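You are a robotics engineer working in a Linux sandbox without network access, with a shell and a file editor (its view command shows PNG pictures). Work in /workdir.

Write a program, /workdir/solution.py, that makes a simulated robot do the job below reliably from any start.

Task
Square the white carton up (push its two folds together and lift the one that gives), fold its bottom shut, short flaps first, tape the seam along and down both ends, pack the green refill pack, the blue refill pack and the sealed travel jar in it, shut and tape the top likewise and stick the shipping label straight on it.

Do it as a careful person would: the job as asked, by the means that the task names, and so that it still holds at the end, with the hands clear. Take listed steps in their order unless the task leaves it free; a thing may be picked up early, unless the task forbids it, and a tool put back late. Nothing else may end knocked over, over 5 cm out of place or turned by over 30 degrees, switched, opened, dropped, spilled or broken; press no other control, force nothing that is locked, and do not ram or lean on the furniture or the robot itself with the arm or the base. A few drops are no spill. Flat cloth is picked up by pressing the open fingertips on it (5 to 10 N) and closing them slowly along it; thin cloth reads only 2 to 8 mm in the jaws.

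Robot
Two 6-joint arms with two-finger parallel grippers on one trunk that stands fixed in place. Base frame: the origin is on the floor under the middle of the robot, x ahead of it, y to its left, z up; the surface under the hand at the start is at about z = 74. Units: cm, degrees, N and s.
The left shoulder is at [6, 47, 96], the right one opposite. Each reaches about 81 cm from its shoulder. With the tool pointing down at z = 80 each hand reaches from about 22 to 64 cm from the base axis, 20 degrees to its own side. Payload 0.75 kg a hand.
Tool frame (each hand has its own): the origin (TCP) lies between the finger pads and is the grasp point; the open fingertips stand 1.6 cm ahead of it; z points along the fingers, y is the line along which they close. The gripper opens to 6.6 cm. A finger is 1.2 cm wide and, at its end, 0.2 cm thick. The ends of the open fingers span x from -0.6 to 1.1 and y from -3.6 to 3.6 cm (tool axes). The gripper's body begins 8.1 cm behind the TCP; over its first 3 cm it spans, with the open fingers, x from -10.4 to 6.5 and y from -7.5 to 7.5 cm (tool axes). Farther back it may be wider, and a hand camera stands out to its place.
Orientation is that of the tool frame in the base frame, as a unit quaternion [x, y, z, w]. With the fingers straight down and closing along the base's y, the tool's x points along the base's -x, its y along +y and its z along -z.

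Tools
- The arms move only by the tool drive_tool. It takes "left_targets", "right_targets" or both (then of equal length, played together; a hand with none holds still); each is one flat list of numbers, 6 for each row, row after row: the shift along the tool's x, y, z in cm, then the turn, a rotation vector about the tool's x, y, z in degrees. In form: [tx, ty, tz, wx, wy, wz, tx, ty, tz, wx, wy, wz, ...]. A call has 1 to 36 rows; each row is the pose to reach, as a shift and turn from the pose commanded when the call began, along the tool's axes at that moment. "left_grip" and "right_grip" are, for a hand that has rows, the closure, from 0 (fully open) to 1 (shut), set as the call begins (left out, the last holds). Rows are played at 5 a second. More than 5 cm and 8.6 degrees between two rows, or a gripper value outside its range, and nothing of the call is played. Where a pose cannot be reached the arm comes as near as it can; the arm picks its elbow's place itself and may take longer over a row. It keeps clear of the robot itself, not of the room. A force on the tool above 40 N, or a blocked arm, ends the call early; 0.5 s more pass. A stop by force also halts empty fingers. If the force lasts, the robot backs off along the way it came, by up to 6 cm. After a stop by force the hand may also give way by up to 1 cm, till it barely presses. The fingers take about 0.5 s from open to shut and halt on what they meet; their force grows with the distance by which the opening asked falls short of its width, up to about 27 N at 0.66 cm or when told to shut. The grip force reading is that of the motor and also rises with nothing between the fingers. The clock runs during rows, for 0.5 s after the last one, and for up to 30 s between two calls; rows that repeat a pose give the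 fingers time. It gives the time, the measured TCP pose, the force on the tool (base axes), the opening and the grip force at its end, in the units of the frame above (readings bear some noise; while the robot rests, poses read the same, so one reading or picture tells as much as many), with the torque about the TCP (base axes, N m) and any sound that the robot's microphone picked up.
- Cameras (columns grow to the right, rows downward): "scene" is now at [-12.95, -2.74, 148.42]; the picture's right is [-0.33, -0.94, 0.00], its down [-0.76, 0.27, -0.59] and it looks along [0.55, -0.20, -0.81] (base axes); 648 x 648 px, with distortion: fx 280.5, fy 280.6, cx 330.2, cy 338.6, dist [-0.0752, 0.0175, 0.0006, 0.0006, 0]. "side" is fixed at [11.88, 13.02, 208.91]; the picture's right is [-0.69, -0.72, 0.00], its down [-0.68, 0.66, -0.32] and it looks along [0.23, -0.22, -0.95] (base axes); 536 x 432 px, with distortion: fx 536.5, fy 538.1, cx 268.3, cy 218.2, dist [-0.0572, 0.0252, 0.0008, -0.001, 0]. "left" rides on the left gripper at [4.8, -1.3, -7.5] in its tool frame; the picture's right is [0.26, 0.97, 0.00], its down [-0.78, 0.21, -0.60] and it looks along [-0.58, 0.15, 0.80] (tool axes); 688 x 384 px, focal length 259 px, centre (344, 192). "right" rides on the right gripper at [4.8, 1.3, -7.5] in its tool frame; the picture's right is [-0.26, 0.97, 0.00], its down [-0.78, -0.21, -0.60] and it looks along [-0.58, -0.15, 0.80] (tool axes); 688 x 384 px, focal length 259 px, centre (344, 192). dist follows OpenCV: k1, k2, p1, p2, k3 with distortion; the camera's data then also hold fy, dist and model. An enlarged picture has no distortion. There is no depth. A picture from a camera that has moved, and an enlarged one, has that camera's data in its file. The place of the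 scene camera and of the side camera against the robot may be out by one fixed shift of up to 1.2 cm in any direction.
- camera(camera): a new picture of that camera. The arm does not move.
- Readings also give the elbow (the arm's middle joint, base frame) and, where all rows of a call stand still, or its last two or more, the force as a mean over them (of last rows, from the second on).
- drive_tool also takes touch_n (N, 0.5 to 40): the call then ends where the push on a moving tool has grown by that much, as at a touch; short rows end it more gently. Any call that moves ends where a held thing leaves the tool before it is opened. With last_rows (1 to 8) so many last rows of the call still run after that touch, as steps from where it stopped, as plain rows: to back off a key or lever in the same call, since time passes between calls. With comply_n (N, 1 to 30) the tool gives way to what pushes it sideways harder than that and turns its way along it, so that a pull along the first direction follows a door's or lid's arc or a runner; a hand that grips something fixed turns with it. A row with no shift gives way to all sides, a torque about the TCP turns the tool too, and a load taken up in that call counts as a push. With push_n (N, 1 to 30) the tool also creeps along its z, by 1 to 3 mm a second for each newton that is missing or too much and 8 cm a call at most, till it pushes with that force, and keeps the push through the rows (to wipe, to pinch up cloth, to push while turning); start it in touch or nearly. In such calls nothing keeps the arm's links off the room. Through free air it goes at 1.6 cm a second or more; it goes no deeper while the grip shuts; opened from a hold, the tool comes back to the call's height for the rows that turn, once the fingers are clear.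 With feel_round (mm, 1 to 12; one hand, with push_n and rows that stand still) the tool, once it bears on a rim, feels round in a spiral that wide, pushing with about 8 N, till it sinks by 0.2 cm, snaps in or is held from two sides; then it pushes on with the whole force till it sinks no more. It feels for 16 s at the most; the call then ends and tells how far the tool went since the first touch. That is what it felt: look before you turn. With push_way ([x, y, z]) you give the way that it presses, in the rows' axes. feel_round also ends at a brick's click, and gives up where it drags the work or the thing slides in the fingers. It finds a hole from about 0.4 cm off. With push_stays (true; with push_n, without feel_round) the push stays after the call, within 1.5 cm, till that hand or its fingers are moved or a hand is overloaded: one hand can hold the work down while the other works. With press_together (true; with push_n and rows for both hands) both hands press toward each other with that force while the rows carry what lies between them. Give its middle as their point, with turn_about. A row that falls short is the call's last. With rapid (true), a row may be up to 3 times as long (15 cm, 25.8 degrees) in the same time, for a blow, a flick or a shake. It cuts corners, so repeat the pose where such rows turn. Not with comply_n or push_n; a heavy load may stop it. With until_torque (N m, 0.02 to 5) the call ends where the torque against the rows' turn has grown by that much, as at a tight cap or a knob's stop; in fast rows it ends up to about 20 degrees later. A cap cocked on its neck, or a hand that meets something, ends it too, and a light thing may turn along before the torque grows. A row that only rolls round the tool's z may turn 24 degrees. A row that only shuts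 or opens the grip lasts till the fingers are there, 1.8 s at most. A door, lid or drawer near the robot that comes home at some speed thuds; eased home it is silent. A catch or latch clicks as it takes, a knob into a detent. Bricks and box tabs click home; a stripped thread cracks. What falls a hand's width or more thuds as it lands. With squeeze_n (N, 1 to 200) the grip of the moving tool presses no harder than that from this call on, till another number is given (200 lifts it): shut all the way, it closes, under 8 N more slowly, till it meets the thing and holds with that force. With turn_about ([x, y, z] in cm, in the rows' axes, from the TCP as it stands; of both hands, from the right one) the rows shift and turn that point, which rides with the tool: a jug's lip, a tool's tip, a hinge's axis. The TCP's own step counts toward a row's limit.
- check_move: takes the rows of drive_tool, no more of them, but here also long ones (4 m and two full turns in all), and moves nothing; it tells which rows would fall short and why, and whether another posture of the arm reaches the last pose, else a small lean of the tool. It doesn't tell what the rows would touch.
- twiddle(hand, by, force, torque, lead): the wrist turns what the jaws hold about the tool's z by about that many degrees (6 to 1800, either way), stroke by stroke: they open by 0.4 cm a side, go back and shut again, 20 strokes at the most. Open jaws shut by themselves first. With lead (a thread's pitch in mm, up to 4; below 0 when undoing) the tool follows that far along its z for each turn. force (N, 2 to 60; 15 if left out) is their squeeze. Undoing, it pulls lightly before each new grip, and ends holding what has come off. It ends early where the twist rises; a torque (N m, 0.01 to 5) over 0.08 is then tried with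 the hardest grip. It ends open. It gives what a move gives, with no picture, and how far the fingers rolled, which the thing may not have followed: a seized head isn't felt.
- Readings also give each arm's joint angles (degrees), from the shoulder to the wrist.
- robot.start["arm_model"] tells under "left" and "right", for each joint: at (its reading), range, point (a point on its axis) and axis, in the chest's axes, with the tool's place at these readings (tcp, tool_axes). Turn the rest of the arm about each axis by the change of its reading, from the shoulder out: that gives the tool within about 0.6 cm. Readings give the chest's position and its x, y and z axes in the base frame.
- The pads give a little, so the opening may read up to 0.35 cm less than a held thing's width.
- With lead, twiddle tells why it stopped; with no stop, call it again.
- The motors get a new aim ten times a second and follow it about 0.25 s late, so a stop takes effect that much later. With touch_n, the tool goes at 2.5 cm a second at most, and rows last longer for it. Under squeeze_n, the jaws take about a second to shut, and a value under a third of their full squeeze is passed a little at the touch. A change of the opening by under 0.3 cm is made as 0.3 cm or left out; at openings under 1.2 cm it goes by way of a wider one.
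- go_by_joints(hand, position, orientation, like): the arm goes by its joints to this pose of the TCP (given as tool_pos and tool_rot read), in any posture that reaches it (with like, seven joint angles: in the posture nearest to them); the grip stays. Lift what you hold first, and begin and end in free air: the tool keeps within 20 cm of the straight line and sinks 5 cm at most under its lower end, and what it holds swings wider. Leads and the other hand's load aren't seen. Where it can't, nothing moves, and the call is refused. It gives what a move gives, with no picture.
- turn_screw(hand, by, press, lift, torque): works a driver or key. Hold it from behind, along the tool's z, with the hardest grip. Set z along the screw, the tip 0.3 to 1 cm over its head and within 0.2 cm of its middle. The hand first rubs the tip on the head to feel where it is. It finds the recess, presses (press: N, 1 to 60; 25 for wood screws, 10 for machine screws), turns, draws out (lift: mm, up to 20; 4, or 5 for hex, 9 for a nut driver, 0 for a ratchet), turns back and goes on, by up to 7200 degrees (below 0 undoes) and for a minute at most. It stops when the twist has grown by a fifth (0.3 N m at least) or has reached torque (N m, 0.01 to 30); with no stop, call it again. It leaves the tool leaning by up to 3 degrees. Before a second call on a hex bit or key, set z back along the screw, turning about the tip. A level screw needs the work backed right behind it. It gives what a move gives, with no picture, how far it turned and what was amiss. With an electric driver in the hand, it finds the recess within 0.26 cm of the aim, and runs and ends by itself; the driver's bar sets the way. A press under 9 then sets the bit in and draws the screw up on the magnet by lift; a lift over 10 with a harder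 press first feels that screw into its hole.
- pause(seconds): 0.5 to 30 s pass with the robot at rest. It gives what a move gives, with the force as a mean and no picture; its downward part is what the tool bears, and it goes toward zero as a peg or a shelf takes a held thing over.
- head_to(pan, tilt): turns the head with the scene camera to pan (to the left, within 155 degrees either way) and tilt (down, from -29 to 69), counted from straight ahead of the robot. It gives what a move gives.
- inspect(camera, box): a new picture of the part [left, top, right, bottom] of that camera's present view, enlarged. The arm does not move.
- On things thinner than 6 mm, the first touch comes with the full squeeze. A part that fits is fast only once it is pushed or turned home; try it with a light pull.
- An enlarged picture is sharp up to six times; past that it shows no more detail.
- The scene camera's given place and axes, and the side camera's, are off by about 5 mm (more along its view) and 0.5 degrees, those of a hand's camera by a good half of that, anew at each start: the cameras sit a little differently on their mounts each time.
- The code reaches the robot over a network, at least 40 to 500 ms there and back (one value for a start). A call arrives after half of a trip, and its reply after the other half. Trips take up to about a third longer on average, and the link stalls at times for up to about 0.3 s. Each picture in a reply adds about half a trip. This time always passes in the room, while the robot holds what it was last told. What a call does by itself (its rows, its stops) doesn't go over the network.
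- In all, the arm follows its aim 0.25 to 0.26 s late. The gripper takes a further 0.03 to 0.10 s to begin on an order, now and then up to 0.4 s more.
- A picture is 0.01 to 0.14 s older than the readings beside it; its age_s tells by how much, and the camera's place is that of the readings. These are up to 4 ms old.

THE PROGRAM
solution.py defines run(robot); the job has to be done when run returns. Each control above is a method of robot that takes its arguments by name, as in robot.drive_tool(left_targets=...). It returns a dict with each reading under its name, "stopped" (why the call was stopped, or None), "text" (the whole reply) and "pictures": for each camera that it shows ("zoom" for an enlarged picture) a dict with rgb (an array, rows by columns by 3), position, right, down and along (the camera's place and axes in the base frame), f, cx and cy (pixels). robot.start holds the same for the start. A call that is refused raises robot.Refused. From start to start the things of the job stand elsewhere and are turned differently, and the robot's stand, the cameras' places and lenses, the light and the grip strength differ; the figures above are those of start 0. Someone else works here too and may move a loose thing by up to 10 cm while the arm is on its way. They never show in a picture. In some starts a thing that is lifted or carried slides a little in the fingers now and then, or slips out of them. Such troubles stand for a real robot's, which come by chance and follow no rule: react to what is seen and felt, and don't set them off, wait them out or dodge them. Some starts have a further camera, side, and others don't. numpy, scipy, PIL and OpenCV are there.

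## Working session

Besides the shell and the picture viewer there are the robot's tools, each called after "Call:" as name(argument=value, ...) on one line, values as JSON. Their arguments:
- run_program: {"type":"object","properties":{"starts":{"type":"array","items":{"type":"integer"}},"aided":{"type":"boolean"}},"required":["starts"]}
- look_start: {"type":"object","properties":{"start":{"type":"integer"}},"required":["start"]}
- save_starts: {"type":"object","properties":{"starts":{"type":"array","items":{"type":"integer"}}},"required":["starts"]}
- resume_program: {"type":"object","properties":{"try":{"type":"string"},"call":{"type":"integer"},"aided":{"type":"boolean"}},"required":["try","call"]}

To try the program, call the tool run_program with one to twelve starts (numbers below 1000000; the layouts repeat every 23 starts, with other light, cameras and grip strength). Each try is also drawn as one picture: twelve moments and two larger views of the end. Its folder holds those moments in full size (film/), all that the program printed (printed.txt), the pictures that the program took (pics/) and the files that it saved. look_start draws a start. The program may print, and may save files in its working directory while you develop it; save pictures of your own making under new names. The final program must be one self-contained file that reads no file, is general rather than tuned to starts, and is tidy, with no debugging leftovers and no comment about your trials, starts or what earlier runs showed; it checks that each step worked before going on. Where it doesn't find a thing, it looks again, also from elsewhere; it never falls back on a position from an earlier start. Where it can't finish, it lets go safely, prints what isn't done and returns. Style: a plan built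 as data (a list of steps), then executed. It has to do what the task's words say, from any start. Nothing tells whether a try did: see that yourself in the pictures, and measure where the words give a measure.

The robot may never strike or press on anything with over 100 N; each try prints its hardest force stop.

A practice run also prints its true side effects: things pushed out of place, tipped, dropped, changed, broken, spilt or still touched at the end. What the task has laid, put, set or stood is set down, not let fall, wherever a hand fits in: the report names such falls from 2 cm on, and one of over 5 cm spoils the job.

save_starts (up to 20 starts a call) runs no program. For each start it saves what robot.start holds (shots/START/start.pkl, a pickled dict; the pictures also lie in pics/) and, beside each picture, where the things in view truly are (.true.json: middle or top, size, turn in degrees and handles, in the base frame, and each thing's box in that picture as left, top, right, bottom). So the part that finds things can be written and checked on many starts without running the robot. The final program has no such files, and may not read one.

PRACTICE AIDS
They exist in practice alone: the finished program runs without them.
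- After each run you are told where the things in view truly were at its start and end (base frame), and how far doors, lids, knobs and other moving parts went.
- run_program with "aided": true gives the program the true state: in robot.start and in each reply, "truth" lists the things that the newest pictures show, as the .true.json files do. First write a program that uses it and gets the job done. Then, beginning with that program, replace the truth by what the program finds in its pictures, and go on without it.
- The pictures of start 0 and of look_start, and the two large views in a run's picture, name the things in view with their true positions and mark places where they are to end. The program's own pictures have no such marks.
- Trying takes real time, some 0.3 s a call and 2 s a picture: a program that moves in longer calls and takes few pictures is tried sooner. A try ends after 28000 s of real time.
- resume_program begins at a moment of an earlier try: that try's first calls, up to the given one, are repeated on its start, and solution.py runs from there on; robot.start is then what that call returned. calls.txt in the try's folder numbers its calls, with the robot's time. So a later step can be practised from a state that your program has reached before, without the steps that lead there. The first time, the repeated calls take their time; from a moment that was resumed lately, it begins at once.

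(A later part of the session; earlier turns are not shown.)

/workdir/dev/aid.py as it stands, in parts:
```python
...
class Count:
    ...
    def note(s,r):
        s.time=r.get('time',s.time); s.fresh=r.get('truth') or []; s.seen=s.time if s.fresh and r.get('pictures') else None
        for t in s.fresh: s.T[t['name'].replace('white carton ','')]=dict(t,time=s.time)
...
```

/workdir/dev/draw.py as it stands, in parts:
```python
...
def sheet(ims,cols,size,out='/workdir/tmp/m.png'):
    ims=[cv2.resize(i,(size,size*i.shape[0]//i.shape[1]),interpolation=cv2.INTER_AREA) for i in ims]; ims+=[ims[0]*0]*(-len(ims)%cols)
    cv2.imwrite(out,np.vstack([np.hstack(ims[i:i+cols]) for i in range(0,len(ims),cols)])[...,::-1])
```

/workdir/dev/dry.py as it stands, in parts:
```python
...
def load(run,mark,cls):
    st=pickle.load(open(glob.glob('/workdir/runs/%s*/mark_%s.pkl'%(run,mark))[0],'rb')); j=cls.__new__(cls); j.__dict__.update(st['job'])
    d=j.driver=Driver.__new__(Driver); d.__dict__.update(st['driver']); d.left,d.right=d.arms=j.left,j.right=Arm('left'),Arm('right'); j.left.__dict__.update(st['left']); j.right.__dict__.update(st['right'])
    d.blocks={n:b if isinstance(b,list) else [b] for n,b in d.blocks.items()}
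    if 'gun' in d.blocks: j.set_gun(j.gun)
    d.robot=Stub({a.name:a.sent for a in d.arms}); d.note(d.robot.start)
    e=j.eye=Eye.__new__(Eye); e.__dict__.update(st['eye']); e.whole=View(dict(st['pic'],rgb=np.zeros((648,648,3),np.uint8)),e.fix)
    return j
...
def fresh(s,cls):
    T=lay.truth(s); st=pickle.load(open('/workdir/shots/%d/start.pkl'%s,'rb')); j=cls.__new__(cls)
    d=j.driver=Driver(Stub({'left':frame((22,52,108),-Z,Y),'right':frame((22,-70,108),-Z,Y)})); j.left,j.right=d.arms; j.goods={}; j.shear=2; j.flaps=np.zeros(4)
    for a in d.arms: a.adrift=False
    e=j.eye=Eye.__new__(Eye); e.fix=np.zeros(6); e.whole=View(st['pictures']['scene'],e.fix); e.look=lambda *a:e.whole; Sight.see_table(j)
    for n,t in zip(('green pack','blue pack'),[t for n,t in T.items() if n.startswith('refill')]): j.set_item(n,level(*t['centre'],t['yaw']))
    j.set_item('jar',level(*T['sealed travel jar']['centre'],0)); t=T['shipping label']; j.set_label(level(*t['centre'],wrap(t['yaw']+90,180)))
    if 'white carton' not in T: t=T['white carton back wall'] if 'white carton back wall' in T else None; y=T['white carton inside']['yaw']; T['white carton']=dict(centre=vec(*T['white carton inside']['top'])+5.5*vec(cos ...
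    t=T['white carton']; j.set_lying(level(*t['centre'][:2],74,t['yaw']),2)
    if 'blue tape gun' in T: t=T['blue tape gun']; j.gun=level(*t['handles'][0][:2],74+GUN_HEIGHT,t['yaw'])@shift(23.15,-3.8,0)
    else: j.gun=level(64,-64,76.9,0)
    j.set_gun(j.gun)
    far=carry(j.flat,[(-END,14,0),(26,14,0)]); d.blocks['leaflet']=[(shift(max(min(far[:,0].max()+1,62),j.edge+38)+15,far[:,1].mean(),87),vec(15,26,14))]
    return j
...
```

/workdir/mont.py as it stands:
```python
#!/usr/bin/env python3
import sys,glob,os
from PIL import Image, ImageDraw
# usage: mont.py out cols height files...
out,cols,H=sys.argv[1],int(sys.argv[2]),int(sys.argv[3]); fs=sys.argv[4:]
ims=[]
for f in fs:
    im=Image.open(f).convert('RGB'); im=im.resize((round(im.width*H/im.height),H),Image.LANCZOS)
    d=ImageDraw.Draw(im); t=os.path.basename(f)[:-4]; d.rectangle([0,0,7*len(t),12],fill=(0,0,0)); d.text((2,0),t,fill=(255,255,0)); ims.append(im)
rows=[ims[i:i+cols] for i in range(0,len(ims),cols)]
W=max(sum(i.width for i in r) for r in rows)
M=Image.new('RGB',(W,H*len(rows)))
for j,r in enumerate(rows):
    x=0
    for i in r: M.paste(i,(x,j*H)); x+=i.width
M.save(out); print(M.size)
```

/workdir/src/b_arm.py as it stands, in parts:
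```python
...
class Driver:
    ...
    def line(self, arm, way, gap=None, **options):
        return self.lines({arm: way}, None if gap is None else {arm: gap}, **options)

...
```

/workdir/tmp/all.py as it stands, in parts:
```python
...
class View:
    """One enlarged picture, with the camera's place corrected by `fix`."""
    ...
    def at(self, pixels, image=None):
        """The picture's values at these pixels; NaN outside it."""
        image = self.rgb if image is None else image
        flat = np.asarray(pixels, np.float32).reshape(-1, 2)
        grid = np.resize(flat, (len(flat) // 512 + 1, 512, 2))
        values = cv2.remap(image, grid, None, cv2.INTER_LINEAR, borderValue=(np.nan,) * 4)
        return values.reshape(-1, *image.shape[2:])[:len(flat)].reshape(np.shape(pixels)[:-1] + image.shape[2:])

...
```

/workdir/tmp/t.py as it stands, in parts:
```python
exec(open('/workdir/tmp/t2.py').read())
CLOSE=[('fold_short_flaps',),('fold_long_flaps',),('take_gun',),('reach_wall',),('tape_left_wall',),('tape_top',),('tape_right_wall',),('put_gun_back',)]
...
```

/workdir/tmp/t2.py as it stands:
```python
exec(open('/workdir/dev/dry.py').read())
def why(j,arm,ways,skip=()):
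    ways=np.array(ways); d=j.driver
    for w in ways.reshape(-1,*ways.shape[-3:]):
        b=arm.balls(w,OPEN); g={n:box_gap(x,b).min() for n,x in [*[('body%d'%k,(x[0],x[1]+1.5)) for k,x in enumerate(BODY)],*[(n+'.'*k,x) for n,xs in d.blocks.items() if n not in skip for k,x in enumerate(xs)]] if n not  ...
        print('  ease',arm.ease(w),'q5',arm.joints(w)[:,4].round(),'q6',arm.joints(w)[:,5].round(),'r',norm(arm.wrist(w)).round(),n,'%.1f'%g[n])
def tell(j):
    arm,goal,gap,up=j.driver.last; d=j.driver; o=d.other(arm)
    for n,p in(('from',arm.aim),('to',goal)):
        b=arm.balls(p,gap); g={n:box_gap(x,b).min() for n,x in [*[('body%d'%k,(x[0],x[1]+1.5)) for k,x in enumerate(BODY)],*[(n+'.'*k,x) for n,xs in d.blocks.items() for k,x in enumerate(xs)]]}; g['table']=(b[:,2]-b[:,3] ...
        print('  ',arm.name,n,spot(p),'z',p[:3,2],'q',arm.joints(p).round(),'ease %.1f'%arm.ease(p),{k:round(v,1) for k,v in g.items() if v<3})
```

Call:
run_program(starts=[1012,1001,1002,1008,1014,1022], aided=true)

```text
start 1012: the program ran to its end; ended at 333 s after 150 calls; force stops 1, the hardest at 40 N; side effects: none; picture: runs/130_start1012/film.png
truly, at the start (base frame, cm): white carton middle [47.8, -23.3, 74.2], turned -80.0 degrees; refill pack middle [31.2, 4.2, 76.0], turned -88.0 degrees; white carton inside top [42.4, -24.3, 81.8], turned -80.0 degrees; refill pack middle [40.9, 2.7, 76.0], turned 113.0 degrees; sealed travel jar middle [41.4, 14.2, 79.1], turned -78.0 degrees; shipping label middle [55.4, 3.3, 81.5], turned -67.0 degrees; label feeder middle [57.8, 4.3, 77.7], turned -67.0 degrees; white carton left bottom flap middle [37.8, -21.5, 74.8], turned to 0.0 degrees (shut 90.0, open 0.0); white carton left wall middle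 [47.1, -19.9, 74.8], turned to 2.0 degrees (shut 90.0, open 0.0); white carton front bottom flap middle [38.0, -25.1, 74.2], turned to 0.0 degrees (shut 90.0, open 0.0); white carton left top flap middle [56.5, -18.2, 74.8], turned to 0.0 degrees (shut 90.0, open 0.0); white carton front top flap middle [57.5, -21.6, 74.2], turned to 0.0 degrees (shut 90.0, open 0.0); white carton back bottom flap middle [40.7, -39.8, 75.1], turned to 0.0 degrees (shut 90.0, open 0.0)
truly, at the end (base frame, cm): white carton middle [33.9, 6.9, 74.2], turned -80.0 degrees; refill pack middle [46.8, 38.0, 76.0], turned -2.0 degrees; white carton inside top [28.5, 5.9, 81.8], turned -80.0 degrees; refill pack middle [54.3, 26.5, 76.0], turned 179.0 degrees; sealed travel jar middle [59.4, 38.1, 79.1], turned -79.0 degrees; shipping label middle [55.4, 3.3, 81.5], turned -67.0 degrees; white carton right wall middle [37.1, -10.8, 77.0], turned to 21.6 degrees (shut 90.0, open 0.0); white carton back wall middle [36.4, -6.8, 80.1], turned to 158.4 degrees (shut 90.0, open 0.0); white carton right bottom flap middle [27.8, -12.5, 76.9], turned to -0.0 degrees (shut 90.0, open 0.0); white carton right top flap middle [46.5, -9.1, 76.9], turned to -0.0 degrees (shut 90.0, open 0.0); white carton back bottom flap middle [26.7, -8.6, 80.1], turned to 0.0 degrees (shut 90.0, open 0.0); white carton back top flap middle [46.1, -5.0, 80.1], turned to 0.0 degrees (shut 90.0, open 0.0); label feeder middle [57.8, 4.3, 77.7], turned -67.0 degrees; white carton front bottom flap middle [24.2, 5.1, 74.2], turned to 0.1 degrees (shut 90.0, open 0.0); white carton front top flap middle [43.6, 8.7, 74.2], turned to 0.1 degrees (shut 90.0, open 0.0); white carton left wall middle [33.2, 10.9, 77.3],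 turned to 21.6 degrees (shut 90.0, open 0.0)
truly, parts that move: white carton left bottom flap turns from 90 (shut) to 0 (open) degrees: 0 at the start, 0 to 0 on the way, 0 at the end; white carton left wall turns from 90 (shut) to 0 (open) degrees: 2 at the start, 2 to 88 on the way, 21.6 at the end; white carton front bottom flap turns from 90 (shut) to 0 (open) degrees: 0 at the start, 0 to 0.1 on the way, 0.1 at the end; white carton left top flap turns from 90 (shut) to 0 (open) degrees: 0 at the start, 0 to 0 on the way, 0 at the end; white carton front top flap turns from 90 (shut) to 0 (open) degrees: 0 at the start, 0 to 0.1 on the way, 0.1 at the end; white carton back bottom flap turns from 90 (shut) to 0 (open) degrees: 0 at the start, 0 to 0 on the way, 0 at the end; white carton back wall turns from 90 (shut) to 0 (open) degrees: 178 at the start, 92 to 178 on the way, 158.4 at the end; white carton back top flap turns from 90 (shut) to 0 (open) degrees: 0 at the start, 0 to 0 on the way, 0 at the end
TROUBLE 3 square_up [] Trouble('the carton is not to be seen') [('square_up', 1489), ('bend_over', 1481), ('see_lying', 2024), ('see_lying', 1071)] call 149

start 1001: the program ran to its end; ended at 282 s after 122 calls; force stops 0; side effects: none; picture: runs/130_start1001/film.png
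truly, at the start (base frame, cm): white carton middle [40.0, -12.5, 74.2], turned -90.0 degrees; refill pack middle [26.2, 9.2, 76.0], turned 78.0 degrees; white carton inside top [34.5, -12.5, 81.8], turned -90.0 degrees; refill pack middle [37.0, 10.0, 76.0], turned -93.0 degrees; sealed travel jar middle [27.2, 27.3, 79.1], turned 106.0 degrees; shipping label middle [50.0, 14.0, 81.5], turned -90.0 degrees; white carton left bottom flap middle [30.5, -9.0, 74.8], turned to 0.0 degrees (shut 90.0, open 0.0); white carton left wall middle [40.0, -9.0, 74.8], turned to 2.0 degrees (shut 90.0, open 0.0); white carton front bottom flap middle [30.1, -12.5, 74.2], turned to 0.0 degrees (shut 90.0, open 0.0); white carton left top flap middle [49.5, -9.0, 74.8], turned to 0.0 degrees (shut 90.0, open 0.0); white carton back bottom flap middle [30.1, -27.5, 75.1], turned to 0.0 degrees (shut 90.0, open 0.0); white carton front top flap middle [49.9, -12.5, 74.2], turned to 0.0 degrees (shut 90.0, open 0.0); white carton back wall middle [40.0, -27.5, 75.1], turned to 178.0 degrees (shut 90.0, open 0.0); label feeder middle [52.6, 14.0, 77.7], turned -90.0 degrees; white carton back top flap middle [49.9, -27.5, 75.1], turned to 0.0 degrees (shut 90.0, open 0.0)
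truly, at the end (base frame, cm): white carton middle [40.0, -12.5, 74.2], turned -90.0 degrees; refill pack middle [26.2, 9.2, 76.0], turned 78.0 degrees; white carton inside top [34.5, -12.5, 81.8], turned -90.0 degrees; refill pack middle [37.0, 10.0, 76.0], turned -93.0 degrees; sealed travel jar middle [60.0, 37.8, 79.1], turned 106.0 degrees; shipping label middle [50.0, 14.0, 81.5], turned -90.0 degrees; blue tape gun middle [40.9, -52.6, 76.9], turned 10.0 degrees
truly, parts that move: white carton left bottom flap turns from 90 (shut) to 0 (open) degrees: 0 at the start, 0 to 0 on the way, 0 at the end; white carton left wall turns from 90 (shut) to 0 (open) degrees: 2 at the start, 2 to 2 on the way, 2 at the end; white carton front bottom flap turns from 90 (shut) to 0 (open) degrees: 0 at the start, 0 to 0 on the way, 0 at the end; white carton left top flap turns from 90 (shut) to 0 (open) degrees: 0 at the start, 0 to 0 on the way, 0 at the end; white carton back bottom flap turns from 90 (shut) to 0 (open) degrees: 0 at the start, 0 to 0 on the way, 0 at the end; white carton front top flap turns from 90 (shut) to 0 (open) degrees: 0 at the start, 0 to 0 on the way, 0 at the end; white carton back wall turns from 90 (shut) to 0 (open) degrees: 178 at the start, 178 to 178 on the way, 178 at the end; white carton back top flap turns from 90 (shut) to 0 (open) degrees: 0 at the start, 0 to 0 on the way, 0 at the end
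TROUBLE 1 clear_goods [] Trouble('the goods could not be moved out of the way') [('clear_goods', 1395)] call 121

start 1002: the program ran to its end; ended at 172 s after 97 calls; force stops 0; side effects: order jar was dropped, not set down; picture: runs/130_start1002/film.png
truly, at the start (base frame, cm): white carton middle [46.9, -30.2, 74.2], turned -77.0 degrees; refill pack middle [35.0, -9.2, 76.0], turned -98.0 degrees; white carton inside top [41.5, -31.4, 81.8], turned -77.0 degrees; refill pack middle [47.3, -4.1, 76.0], turned 80.0 degrees; sealed travel jar middle [50.5, 15.8, 79.1], turned -137.0 degrees; shipping label middle [63.4, -5.2, 81.5], turned -91.0 degrees; white carton back bottom flap middle [40.6, -47.0, 75.1], turned to 0.0 degrees (shut 90.0, open 0.0); white carton back wall middle [50.2, -44.8, 75.1], turned to 178.0 degrees (shut 90.0, open 0.0); white carton front bottom flap middle [37.2, -32.4, 74.2], turned to 0.0 degrees (shut 90.0, open 0.0); white carton left bottom flap middle [36.8, -28.9, 74.8], turned to 0.0 degrees (shut 90.0, open 0.0); white carton left wall middle [46.1, -26.8, 74.8], turned to 2.0 degrees (shut 90.0, open 0.0); white carton back top flap middle [59.9, -42.6, 75.1], turned to 0.0 degrees (shut 90.0, open 0.0); label feeder middle [66.0, -5.3, 77.7], turned -91.0 degrees; blue tape gun middle [51.6, -62.4, 76.9], turned 12.0 degrees; white carton front top flap middle [56.5, -28.0, 74.2], turned to 0.0 degrees (shut 90.0, open 0.0); white carton left top flap middle [55.3, -24.6, 74.8], turned to 0.0 degrees (shut 90.0, open 0.0)
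truly, at the end (base frame, cm): white carton middle [46.9, -30.2, 74.2], turned -77.0 degrees; refill pack middle [35.0, -9.2, 76.0], turned -98.0 degrees; white carton inside top [41.5, -31.4, 81.8], turned -77.0 degrees; refill pack middle [47.3, -4.1, 76.0], turned 80.0 degrees; sealed travel jar middle [63.5, 44.7, 2.7], turned 158.0 degrees; shipping label middle [63.4, -5.2, 81.5], turned -91.0 degrees; white carton right bottom flap middle [41.8, -50.3, 74.4], turned to -0.0 degrees (shut 90.0, open 0.0); white carton back bottom flap middle [40.6, -47.0, 75.1], turned to 0.0 degrees (shut 90.0, open 0.0)
truly, parts that move: white carton back bottom flap turns from 90 (shut) to 0 (open) degrees: 0 at the start, 0 to 0 on the way, 0 at the end; white carton back wall turns from 90 (shut) to 0 (open) degrees: 178 at the start, 178 to 178 on the way, 178 at the end; white carton front bottom flap turns from 90 (shut) to 0 (open) degrees: 0 at the start, 0 to 0 on the way, 0 at the end; white carton left bottom flap turns from 90 (shut) to 0 (open) degrees: 0 at the start, 0 to 0 on the way, 0 at the end; white carton left wall turns from 90 (shut) to 0 (open) degrees: 2 at the start, 2 to 2 on the way, 2 at the end; white carton back top flap turns from 90 (shut) to 0 (open) degrees: 0 at the start, 0 to 0 on the way, 0 at the end; white carton front top flap turns from 90 (shut) to 0 (open) degrees: 0 at the start, 0 to 0 on the way, 0 at the end; white carton left top flap turns from 90 (shut) to 0 (open) degrees: 0 at the start, 0 to 0 on the way, 0 at the end
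TROUBLE 1 clear_goods [] Trouble('the jar is not to be seen') [('move_item', 1369), ('see_item', 2020), ('see_item', 971), ('find', 915)] call 96

start 1008: the program ran to its end; ended at 342 s after 156 calls; force stops 1, the hardest at 40 N; side effects: order box back bottom is still touched; picture: runs/130_start1008/film.png
truly, at the start (base frame, cm): white carton middle [41.1, -24.4, 74.2], turned -88.0 degrees; refill pack middle [29.1, 13.2, 76.0], turned -68.0 degrees; white carton inside top [35.6, -24.5, 81.8], turned -88.0 degrees; refill pack middle [24.8, -4.4, 76.0], turned 132.0 degrees; sealed travel jar middle [51.0, 10.7, 79.1], turned 162.0 degrees; shipping label middle [48.6, -3.2, 81.5], turned -82.0 degrees; label feeder middle [51.1, -2.9, 77.7], turned -82.0 degrees; white carton back bottom flap middle [31.6, -39.6, 75.1], turned to 0.0 degrees (shut 90.0, open 0.0); white carton back wall middle [41.5, -39.4, 75.1], turned to 178.0 degrees (shut 90.0, open 0.0); white carton front bottom flap middle [31.2, -24.7, 74.2], turned to 0.0 degrees (shut 90.0, open 0.0); white carton left bottom flap middle [31.5, -21.1, 74.8], turned to 0.0 degrees (shut 90.0, open 0.0); white carton left wall middle [41.0, -20.9, 74.8], turned to 2.0 degrees (shut 90.0, open 0.0); white carton back top flap middle [51.4, -39.1, 75.1], turned to 0.0 degrees (shut 90.0, open 0.0); white carton front top flap middle [51.0, -24.1, 74.2], turned to 0.0 degrees (shut 90.0, open 0.0); white carton left top flap middle [50.5, -20.6, 74.8], turned to 0.0 degrees (shut 90.0, open 0.0)
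truly, at the end (base frame, cm): white carton middle [32.0, -20.2, 74.2], turned -92.0 degrees; refill pack middle [60.1, 38.4, 76.0], turned 1.0 degrees; white carton inside top [26.5, -20.0, 81.8], turned -92.0 degrees; refill pack middle [45.2, 38.2, 76.0], turned -179.0 degrees; sealed travel jar middle [60.5, 26.7, 79.1], turned 162.0 degrees; shipping label middle [48.6, -3.2, 81.5], turned -82.0 degrees; white carton back bottom flap middle [22.1, -22.0, 90.1], turned to -10.2 degrees (shut 90.0, open 0.0); white carton back wall middle [31.9, -22.3, 89.4], turned to 98.3 degrees (shut 90.0, open 0.0); white carton right bottom flap middle [22.1, -32.1, 81.7], turned to -0.0 degrees (shut 90.0, open 0.0); white carton left bottom flap middle [22.8, -9.8, 81.8], turned to 0.0 degrees (shut 90.0, open 0.0); white carton front bottom flap middle [22.1, -19.9, 74.2], turned to 1.2 degrees (shut 90.0, open 0.0); white carton right wall middle [31.6, -32.4, 81.8], turned to 81.7 degrees (shut 90.0, open 0.0); white carton left wall middle [32.3, -10.1, 81.8], turned to 81.7 degrees (shut 90.0, open 0.0); white carton back top flap middle [41.8, -22.6, 89.5], turned to -1.2 degrees (shut 90.0, open 0.0); white carton right top flap middle [41.1, -32.7, 81.7], turned to -0.0 degrees (shut 90.0, open 0.0); white carton left top flap middle [41.7, -10.7, 81.8], turned to 4.8 degrees (shut 90.0, open 0.0)
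truly, parts that move: white carton back bottom flap turns from 90 (shut) to 0 (open) degrees: 0 at the start, -10.2 to 0 on the way, -10.2 at the end; white carton back wall turns from 90 (shut) to 0 (open) degrees: 178 at the start, 45 to 178 on the way, 98.3 at the end; white carton front bottom flap turns from 90 (shut) to 0 (open) degrees: 0 at the start, 0 to 1.3 on the way, 1.2 at the end; white carton left bottom flap turns from 90 (shut) to 0 (open) degrees: 0 at the start, 0 to 0 on the way, 0 at the end; white carton left wall turns from 90 (shut) to 0 (open) degrees: 2 at the start, 2 to 135 on the way, 81.7 at the end; white carton back top flap turns from 90 (shut) to 0 (open) degrees: 0 at the start, -11.7 to 0 on the way, -1.2 at the end; white carton front top flap turns from 90 (shut) to 0 (open) degrees: 0 at the start, 0 to 0.2 on the way, 0.2 at the end; white carton left top flap turns from 90 (shut) to 0 (open) degrees: 0 at the start, 0 to 17.7 on the way, 4.8 at the end
TROUBLE 4 stand_up [] Trouble('the flap was missed') [('stand_up', 1508)] call 155

start 1014: the program ran to its end; ended at 323 s after 155 calls; force stops 0; side effects: order box back bottom is still touched; picture: runs/130_start1014/film.png
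truly, at the start (base frame, cm): white carton middle [40.0, -17.5, 74.2], turned -90.0 degrees; refill pack middle [27.5, 5.0, 76.0], turned -86.0 degrees; white carton inside top [34.5, -17.5, 81.8], turned -90.0 degrees; refill pack middle [39.4, 0.4, 76.0], turned -115.0 degrees; sealed travel jar middle [32.7, 24.2, 79.1], turned 90.0 degrees; shipping label middle [50.0, 9.0, 81.5], turned -90.0 degrees; white carton left bottom flap middle [30.5, -14.0, 74.8], turned to 0.0 degrees (shut 90.0, open 0.0); white carton front bottom flap middle [30.1, -17.5, 74.2], turned to 0.0 degrees (shut 90.0, open 0.0); label feeder middle [52.6, 9.0, 77.7], turned -90.0 degrees; white carton left wall middle [40.0, -14.0, 74.8], turned to 2.0 degrees (shut 90.0, open 0.0); white carton back bottom flap middle [30.1, -32.5, 75.1], turned to 0.0 degrees (shut 90.0, open 0.0); white carton left top flap middle [49.5, -14.0, 74.8], turned to 0.0 degrees (shut 90.0, open 0.0); white carton back wall middle [40.0, -32.5, 75.1], turned to 178.0 degrees (shut 90.0, open 0.0); white carton front top flap middle [49.9, -17.5, 74.2], turned to 0.0 degrees (shut 90.0, open 0.0); white carton back top flap middle [49.9, -32.5, 75.1], turned to 0.0 degrees (shut 90.0, open 0.0)
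truly, at the end (base frame, cm): white carton middle [36.0, -14.6, 74.2], turned -90.0 degrees; refill pack middle [32.0, 33.9, 76.0], turned 0.0 degrees; white carton inside top [30.6, -14.6, 81.8], turned -90.0 degrees; refill pack middle [47.1, 38.1, 76.0], turned -180.0 degrees; sealed travel jar middle [59.5, 38.3, 79.1], turned 90.0 degrees; shipping label middle [50.0, 9.0, 81.5], turned -90.0 degrees; white carton back bottom flap middle [26.2, -15.3, 90.3], turned to -12.5 degrees (shut 90.0, open 0.0); white carton back wall middle [36.0, -15.3, 89.5], turned to 92.6 degrees (shut 90.0, open 0.0); white carton right bottom flap middle [26.6, -26.1, 81.8], turned to -0.0 degrees (shut 90.0, open 0.0); white carton left bottom flap middle [26.5, -3.8, 81.9], turned to 0.0 degrees (shut 90.0, open 0.0); white carton front bottom flap middle [26.1, -14.6, 74.2], turned to 0.5 degrees (shut 90.0, open 0.0); white carton right wall middle [36.0, -26.1, 81.9], turned to 87.5 degrees (shut 90.0, open 0.0); white carton left wall middle [36.0, -3.7, 81.9], turned to 87.5 degrees (shut 90.0, open 0.0); white carton back top flap middle [45.9, -15.2, 89.5], turned to 0.0 degrees (shut 90.0, open 0.0); white carton right top flap middle [45.5, -26.1, 81.8], turned to -0.0 degrees (shut 90.0, open 0.0); white carton left top flap middle [45.5, -3.7, 81.9], turned to 0.0 degrees (shut 90.0, open 0.0)
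truly, parts that move: white carton left bottom flap turns from 90 (shut) to 0 (open) degrees: 0 at the start, 0 to 0 on the way, 0 at the end; white carton front bottom flap turns from 90 (shut) to 0 (open) degrees: 0 at the start, 0 to 0.5 on the way, 0.5 at the end; white carton left wall turns from 90 (shut) to 0 (open) degrees: 2 at the start, 2 to 135 on the way, 87.5 at the end; white carton back bottom flap turns from 90 (shut) to 0 (open) degrees: 0 at the start, -12.5 to 0 on the way, -12.5 at the end; white carton left top flap turns from 90 (shut) to 0 (open) degrees: 0 at the start, 0 to 0 on the way, 0 at the end; white carton back wall turns from 90 (shut) to 0 (open) degrees: 178 at the start, 45 to 178 on the way, 92.6 at the end; white carton front top flap turns from 90 (shut) to 0 (open) degrees: 0 at the start, 0 to 0.7 on the way, 0.7 at the end; white carton back top flap turns from 90 (shut) to 0 (open) degrees: 0 at the start, 0 to 0 on the way, 0 at the end
TROUBLE 4 stand_up [] Trouble('the flap was missed') [('stand_up', 1508)] call 154

start 1022: the program ran to its end; ended at 323 s after 155 calls; force stops 0; side effects: none; picture: runs/130_start1022/film.png
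truly, at the start (base frame, cm): white carton middle [31.0, -12.7, 74.2], turned -75.0 degrees; refill pack middle [28.6, 12.8, 76.0], turned -54.0 degrees; white carton inside top [25.7, -14.1, 81.8], turned -75.0 degrees; refill pack middle [27.4, 30.8, 76.0], turned 111.0 degrees; sealed travel jar middle [44.6, 24.7, 79.1], turned 83.0 degrees; shipping label middle [43.1, 10.7, 81.5], turned -64.0 degrees; white carton left wall middle [30.1, -9.3, 74.8], turned to 2.0 degrees (shut 90.0, open 0.0); white carton left top flap middle [39.3, -6.9, 74.8], turned to 0.0 degrees (shut 90.0, open 0.0); white carton front top flap middle [40.6, -10.2, 74.2], turned to 0.0 degrees (shut 90.0, open 0.0); white carton left bottom flap middle [20.9, -11.8, 74.8], turned to 0.0 degrees (shut 90.0, open 0.0); white carton front bottom flap middle [21.4, -15.3, 74.2], turned to 0.0 degrees (shut 90.0, open 0.0); label feeder middle [45.5, 11.9, 77.7], turned -64.0 degrees; white carton back wall middle [34.8, -27.2, 75.1], turned to 178.0 degrees (shut 90.0, open 0.0); white carton back top flap middle [44.4, -24.7, 75.1], turned to 0.0 degrees (shut 90.0, open 0.0); white carton back bottom flap middle [25.3, -29.8, 75.1], turned to 0.0 degrees (shut 90.0, open 0.0); leaflet middle [72.7, -18.5, 87.3], turned -80.0 degrees
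truly, at the end (base frame, cm): white carton middle [22.3, -15.5, 87.6], turned -65.0 degrees; refill pack middle [47.6, 37.6, 76.0], turned 0.0 degrees; white carton inside top [29.3, -12.3, 93.1], turned -65.0 degrees; refill pack middle [27.4, 30.8, 76.0], turned 111.0 degrees; sealed travel jar middle [60.1, 37.6, 79.1], turned 83.0 degrees; shipping label middle [43.3, 10.7, 81.5], turned -64.0 degrees; white carton back bottom flap middle [36.9, -9.4, 97.5], turned to -6.9 degrees (shut 90.0, open 0.0); white carton right bottom flap middle [34.0, -22.7, 97.1], turned to -0.2 degrees (shut 90.0, open 0.0); white carton back wall middle [36.5, -9.6, 87.6], turned to 91.9 degrees (shut 90.0, open 0.0); white carton right wall middle [34.1, -22.7, 87.6], turned to 88.1 degrees (shut 90.0, open 0.0); white carton front bottom flap middle [22.2, -15.6, 97.5], turned to -1.1 degrees (shut 90.0, open 0.0); white carton left bottom flap middle [25.0, -2.9, 97.1], turned to 8.6 degrees (shut 90.0, open 0.0); white carton left wall middle [24.7, -2.4, 87.6], turned to 88.1 degrees (shut 90.0, open 0.0); white carton back top flap middle [36.4, -9.6, 77.8], turned to 0.6 degrees (shut 90.0, open 0.0); white carton right top flap middle [34.0, -22.7, 78.2], turned to 0.0 degrees (shut 90.0, open 0.0); white carton front top flap middle [22.4, -15.5, 77.8], turned to 1.2 degrees (shut 90.0, open 0.0)
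truly, parts that move: white carton left wall turns from 90 (shut) to 0 (open) degrees: 2 at the start, 2 to 135 on the way, 88.1 at the end; white carton left top flap turns from 90 (shut) to 0 (open) degrees: 0 at the start, -0.2 to 10.7 on the way, -0.2 at the end; white carton front top flap turns from 90 (shut) to 0 (open) degrees: 0 at the start, 0 to 1.2 on the way, 1.2 at the end; white carton left bottom flap turns from 90 (shut) to 0 (open) degrees: 0 at the start, 0 to 21.4 on the way, 8.6 at the end; white carton front bottom flap turns from 90 (shut) to 0 (open) degrees: 0 at the start, -1.2 to 0.5 on the way, -1.1 at the end; white carton back wall turns from 90 (shut) to 0 (open) degrees: 178 at the start, 45 to 178 on the way, 91.9 at the end; white carton back top flap turns from 90 (shut) to 0 (open) degrees: 0 at the start, -6.1 to 0.6 on the way, 0.6 at the end; white carton back bottom flap turns from 90 (shut) to 0 (open) degrees: 0 at the start, -14.7 to 0 on the way, -6.9 at the end
TROUBLE 4 stand_up [] Trouble('the carton is not to be seen') [('stand_up', 1515), ('see_standing', 2030), ('see_standing', 1098)] call 154
```

```bash
cd /workdir; for s in 1012 1001 1002; do echo "== $s"; cut -c1-170 runs/130_start$s/log.txt | grep -v "^   at\|TROUBLE" | tail -22; done
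```

```text
== 1012
   v1 lying (48.1 -23.5 74.0 y-80) sh 2 q 0.68 
edge 25.6 gun (67.5 -66.3 76.9 y-10) label (55.8 3.0 81.5 y23) ['(31.6 4.1 76.0 y-88)', '(41.2 2.5 76.0 y-67)', '(41.8 14.0 79.1 y0)']
   v2 lying (48.2 -23.6 74.0 y-80) sh 2 q 0.67 
edge 25.6 gun (67.5 -66.5 76.9 y-10) label (55.9 3.1 81.5 y23) ['(31.6 4.1 76.0 y-88)', '(41.2 2.5 76.0 y-67)', '(41.8 14.1 79.1 y0)']
#1 survey done: call 77 t=148 cpu 25 margin 0.0
   v3 hand jar (41.8 14.1 79.1 y0) -> (41.9 13.7 79.1 y0) q 0.89
   v4 hand jar (60.0 38.0 79.1 y0) -> (60.0 37.7 79.1 y0) q 0.92
   v5 hand green pack (31.6 4.1 76.0 y-88) -> (31.3 4.1 76.0 y-88) q 0.92
   v6 hand green pack (47.5 38.0 76.0 y0) -> (47.4 37.6 76.0 y-3) q 0.86
   v7 hand blue pack (41.2 2.5 76.0 y-67) -> (41.0 2.4 76.0 y-67) q 0.64
   v8 hand blue pack (55.0 26.5 76.0 y0) -> (54.9 26.0 76.0 y-1) q 0.60
#2 clear_goods done: call 114 t=234 cpu 4 margin 0.0
   v9 lying (48.3 -23.5 74.0 y-80) sh 2 q 0.68 
   v10 lying (48.2 -23.5 74.0 y-80) sh 2 q 0.69 true (47.7 -23.3 y-80) z 74.7 sh 2
   v11 lying (37.1 -14.0 74.0 y-81) sh 2 q 0.67 true (36.8 -13.7 y-81) z 74.7 sh 2
#3 drag_flat done: call 122 t=252 cpu 5 margin 2.5
   v12 lying (37.2 -13.9 74.0 y-81) sh 2 q 0.69 true (36.8 -13.7 y-81) z 74.7 sh 2
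   v13 lying (37.8 -14.4 74.0 y-80) sh 34 q 0.73 true (37.3 -14.2 y-80) z 78.5 sh 33
   [147 drive_tool] row 21 (right hand): F at 40 N (the readings are from after the stop); []
   v14 lying (37.8 -14.4 74.0 y-80) sh 85 q 0.18 true (33.9 6.9 y-80) z 77.2 sh 22
== 1001
   v1 lying (39.5 -12.5 74.0 y-90) sh 2 q 0.67 
edge 21.4 gun (55.2 -54.9 76.9 y10) label (49.3 13.9 81.5 y-0) ['(25.6 9.1 76.0 y78)', '(36.4 9.8 76.0 y87)', '(26.7 27.1 79.1 y0)']
   v2 lying (39.6 -12.5 74.0 y-90) sh 2 q 0.67 
edge 21.4 gun (55.2 -55.3 76.9 y9) label (49.3 13.9 81.5 y0) ['(25.7 9.1 76.0 y78)', '(36.4 9.8 76.0 y87)', '(26.7 27.1 79.1 y0)']
#1 survey done: call 77 t=157 cpu 29 margin 0.0
   v3 hand jar (26.7 27.1 79.1 y0) -> (27.1 27.2 79.1 y0) q 0.82
   v4 hand jar (60.0 38.0 79.1 y0) -> (59.9 37.9 79.1 y0) q 0.83
   v5 hand blue pack (36.4 9.8 76.0 y87) -> (36.4 9.8 76.0 y87) q 0.35
   v6 hand blue pack (36.4 9.8 76.0 y87) -> (36.4 9.8 76.0 y87) q 0.33
   v7 hand blue pack (36.4 9.8 76.0 y87) -> (36.4 9.8 76.0 y87) q 0.35
   v8 hand blue pack (36.4 9.8 76.0 y87) -> (36.4 9.8 76.0 y87) q 0.34
   v9 hand blue pack (36.4 9.8 76.0 y87) -> (36.4 9.8 76.0 y87) q 0.34
   v10 hand blue pack (36.4 9.8 76.0 y87) -> (36.4 9.8 76.0 y87) q 0.39
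   v11 hand blue pack (36.4 9.8 76.0 y87) -> (36.4 9.8 76.0 y87) q 0.36
   v12 hand blue pack (36.4 9.8 76.0 y87) -> (36.4 9.8 76.0 y87) q 0.39
== 1002
   v1 lying (46.6 -30.1 74.0 y-77) sh 2 q 0.74 
edge 30.0 gun (65.9 -64.4 76.9 y11) label (63.0 -5.3 81.5 y-1) ['(34.7 -9.1 76.0 y82)', '(47.0 -4.2 76.0 y80)', '(50.3 15.6 79.1 y0)']
   v2 lying (46.6 -30.2 74.0 y-77) sh 2 q 0.73 
edge 30.0 gun (65.9 -64.4 76.9 y12) label (63.0 -5.3 81.5 y-1) ['(34.8 -9.1 76.0 y82)', '(47.0 -4.2 76.0 y80)', '(50.3 15.6 79.1 y0)']
#1 survey done: call 78 t=133 cpu 27 margin 0.0
   v3 hand jar (50.3 15.6 79.1 y0) -> (50.4 15.4 79.1 y0) q 0.85
   [90 drive_tool]  ['heard: thud, thud']
   v4 hand jar (60.0 38.0 79.1 y0) -> (60.0 38.0 79.1 y0) q 0.07
```

```bash
cd /workdir; python3 mont.py tmp/m.png 3 330 runs/130_start1001/v00[5]*.png runs/130_start1012/v00[7]*.png runs/130_start1002/v004*.png runs/130_start1002/v*trouble.png runs/130_start1012/v013*.png runs/130_start1012/v014*.png; sed -n 84,94p runs/130_start1002/calls.txt | cut -c1-200; sed -n 140,150p runs/130_start1012/calls.txt | cut -c1-200
```

```text
(1773, 660)
84 153.8 s drive_tool
85 155.2 s drive_tool
86 156.7 s drive_tool
87 158.5 s drive_tool
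88 161.1 s drive_tool
89 163.3 s drive_tool
90 164.9 s drive_tool
91 166.6 s drive_tool
92 166.7 s camera
93 170.6 s drive_tool
94 170.7 s inspect
140 301.4 s go_by_joints
141 303.4 s drive_tool
142 308.6 s drive_tool
143 310.8 s drive_tool
144 312.9 s drive_tool
145 319.4 s drive_tool
146 320.3 s go_by_joints
147 325.1 s drive_tool
148 331.2 s drive_tool
149 331.3 s inspect
150 332.8 s inspect
```

View /workdir/tmp/m.png

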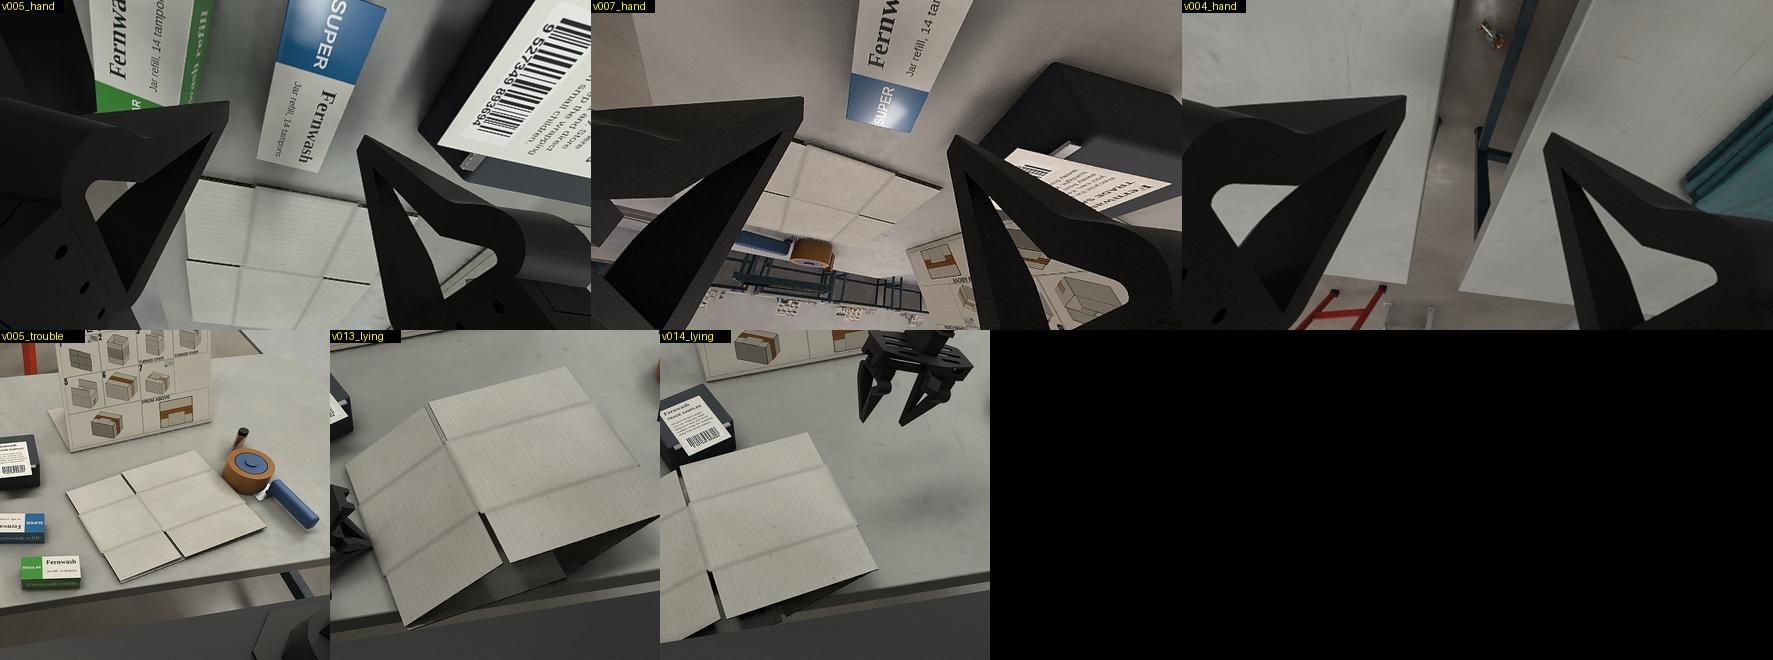

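View /workdir/runs/130_start1002/film.png

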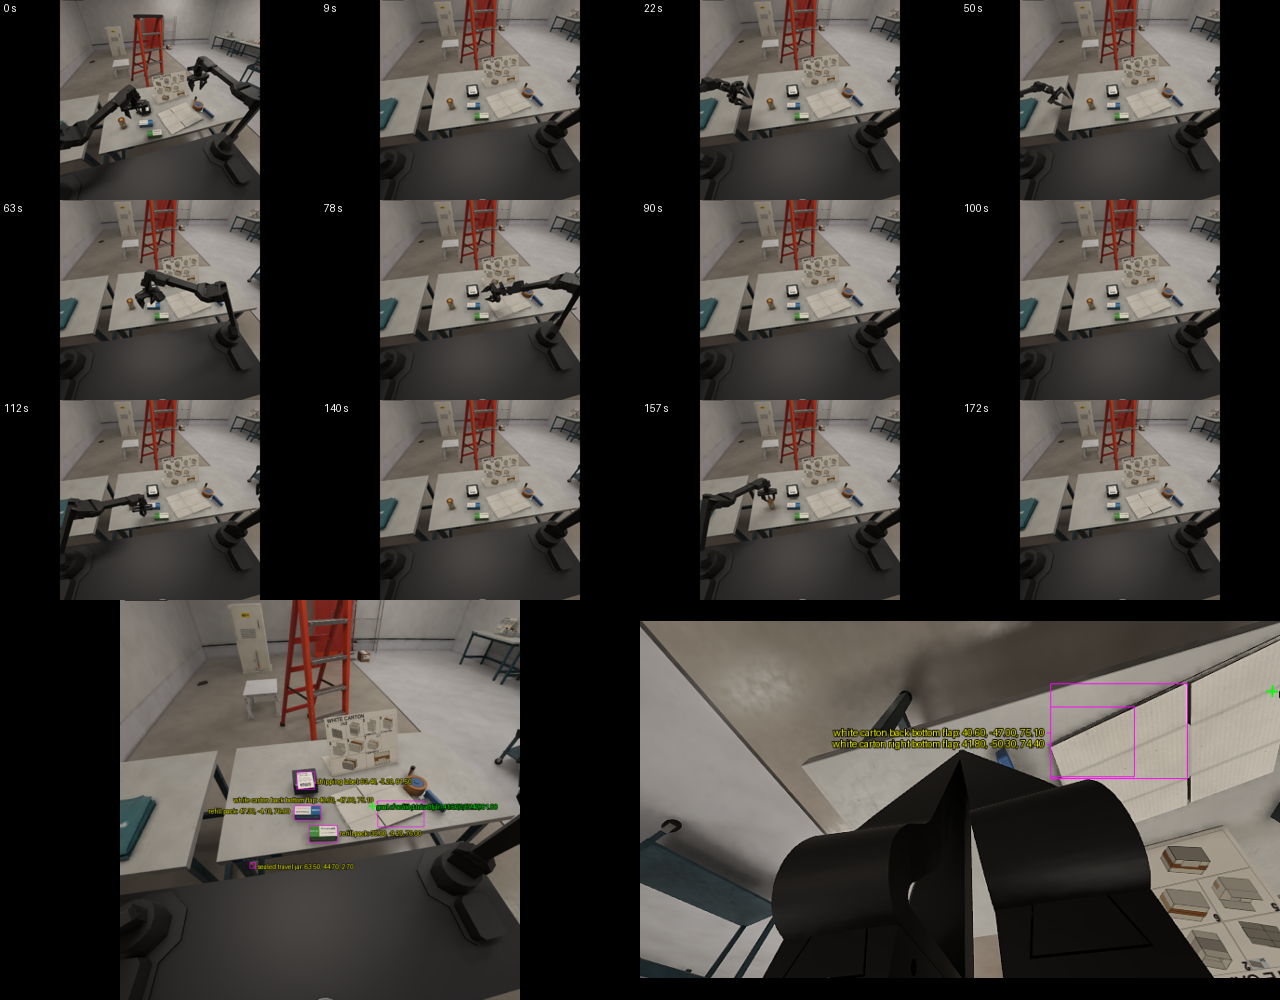

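```bash
cd /workdir; ls shots | tr '\n' ' '; cat > tmp/t3.py <<'E'
exec(open('/workdir/tmp/t2.py').read())
ims=[]
for s in range(23):
    st=pickle.load(open('shots/%d/start.pkl'%s,'rb')); p=st['pictures']['scene']; v=View(p,np.zeros(6))
    xs=np.arange(85,10,-.33); ys=np.arange(70,-25,-.33); g=np.dstack(np.broadcast_arrays(xs[:,None],ys,74.))
    loc=(g-v.eye)@v.axes; n=loc[...,:2]/loc[...,2:]; r2=(n**2).sum(-1,keepdims=True); d=p.get('dist',[0]*5); n=n*(1+d[0]*r2+d[1]*r2*r2)
    im=np.nan_to_num(v.at(n*v.focal+v.centre)).astype(np.uint8).copy()
    for y in(50,40,30): cv2.line(im,(int((70-y)*3),0),(int((70-y)*3),20),(255,0,0))
    for x in(20,30): cv2.line(im,(265,int((85-x)*3)),(290,int((85-x)*3)),(255,0,0))
    cv2.putText(im,str(s),(3,14),0,0.5,(255,255,0),1); ims.append(im)
sheet(ims,6,288)
E
python3 tmp/t3.py
```

```text
0 1 10 11 12 13 14 15 16 17 18 19 2 20 21 22 3 4 5 6 7 8 9 
```

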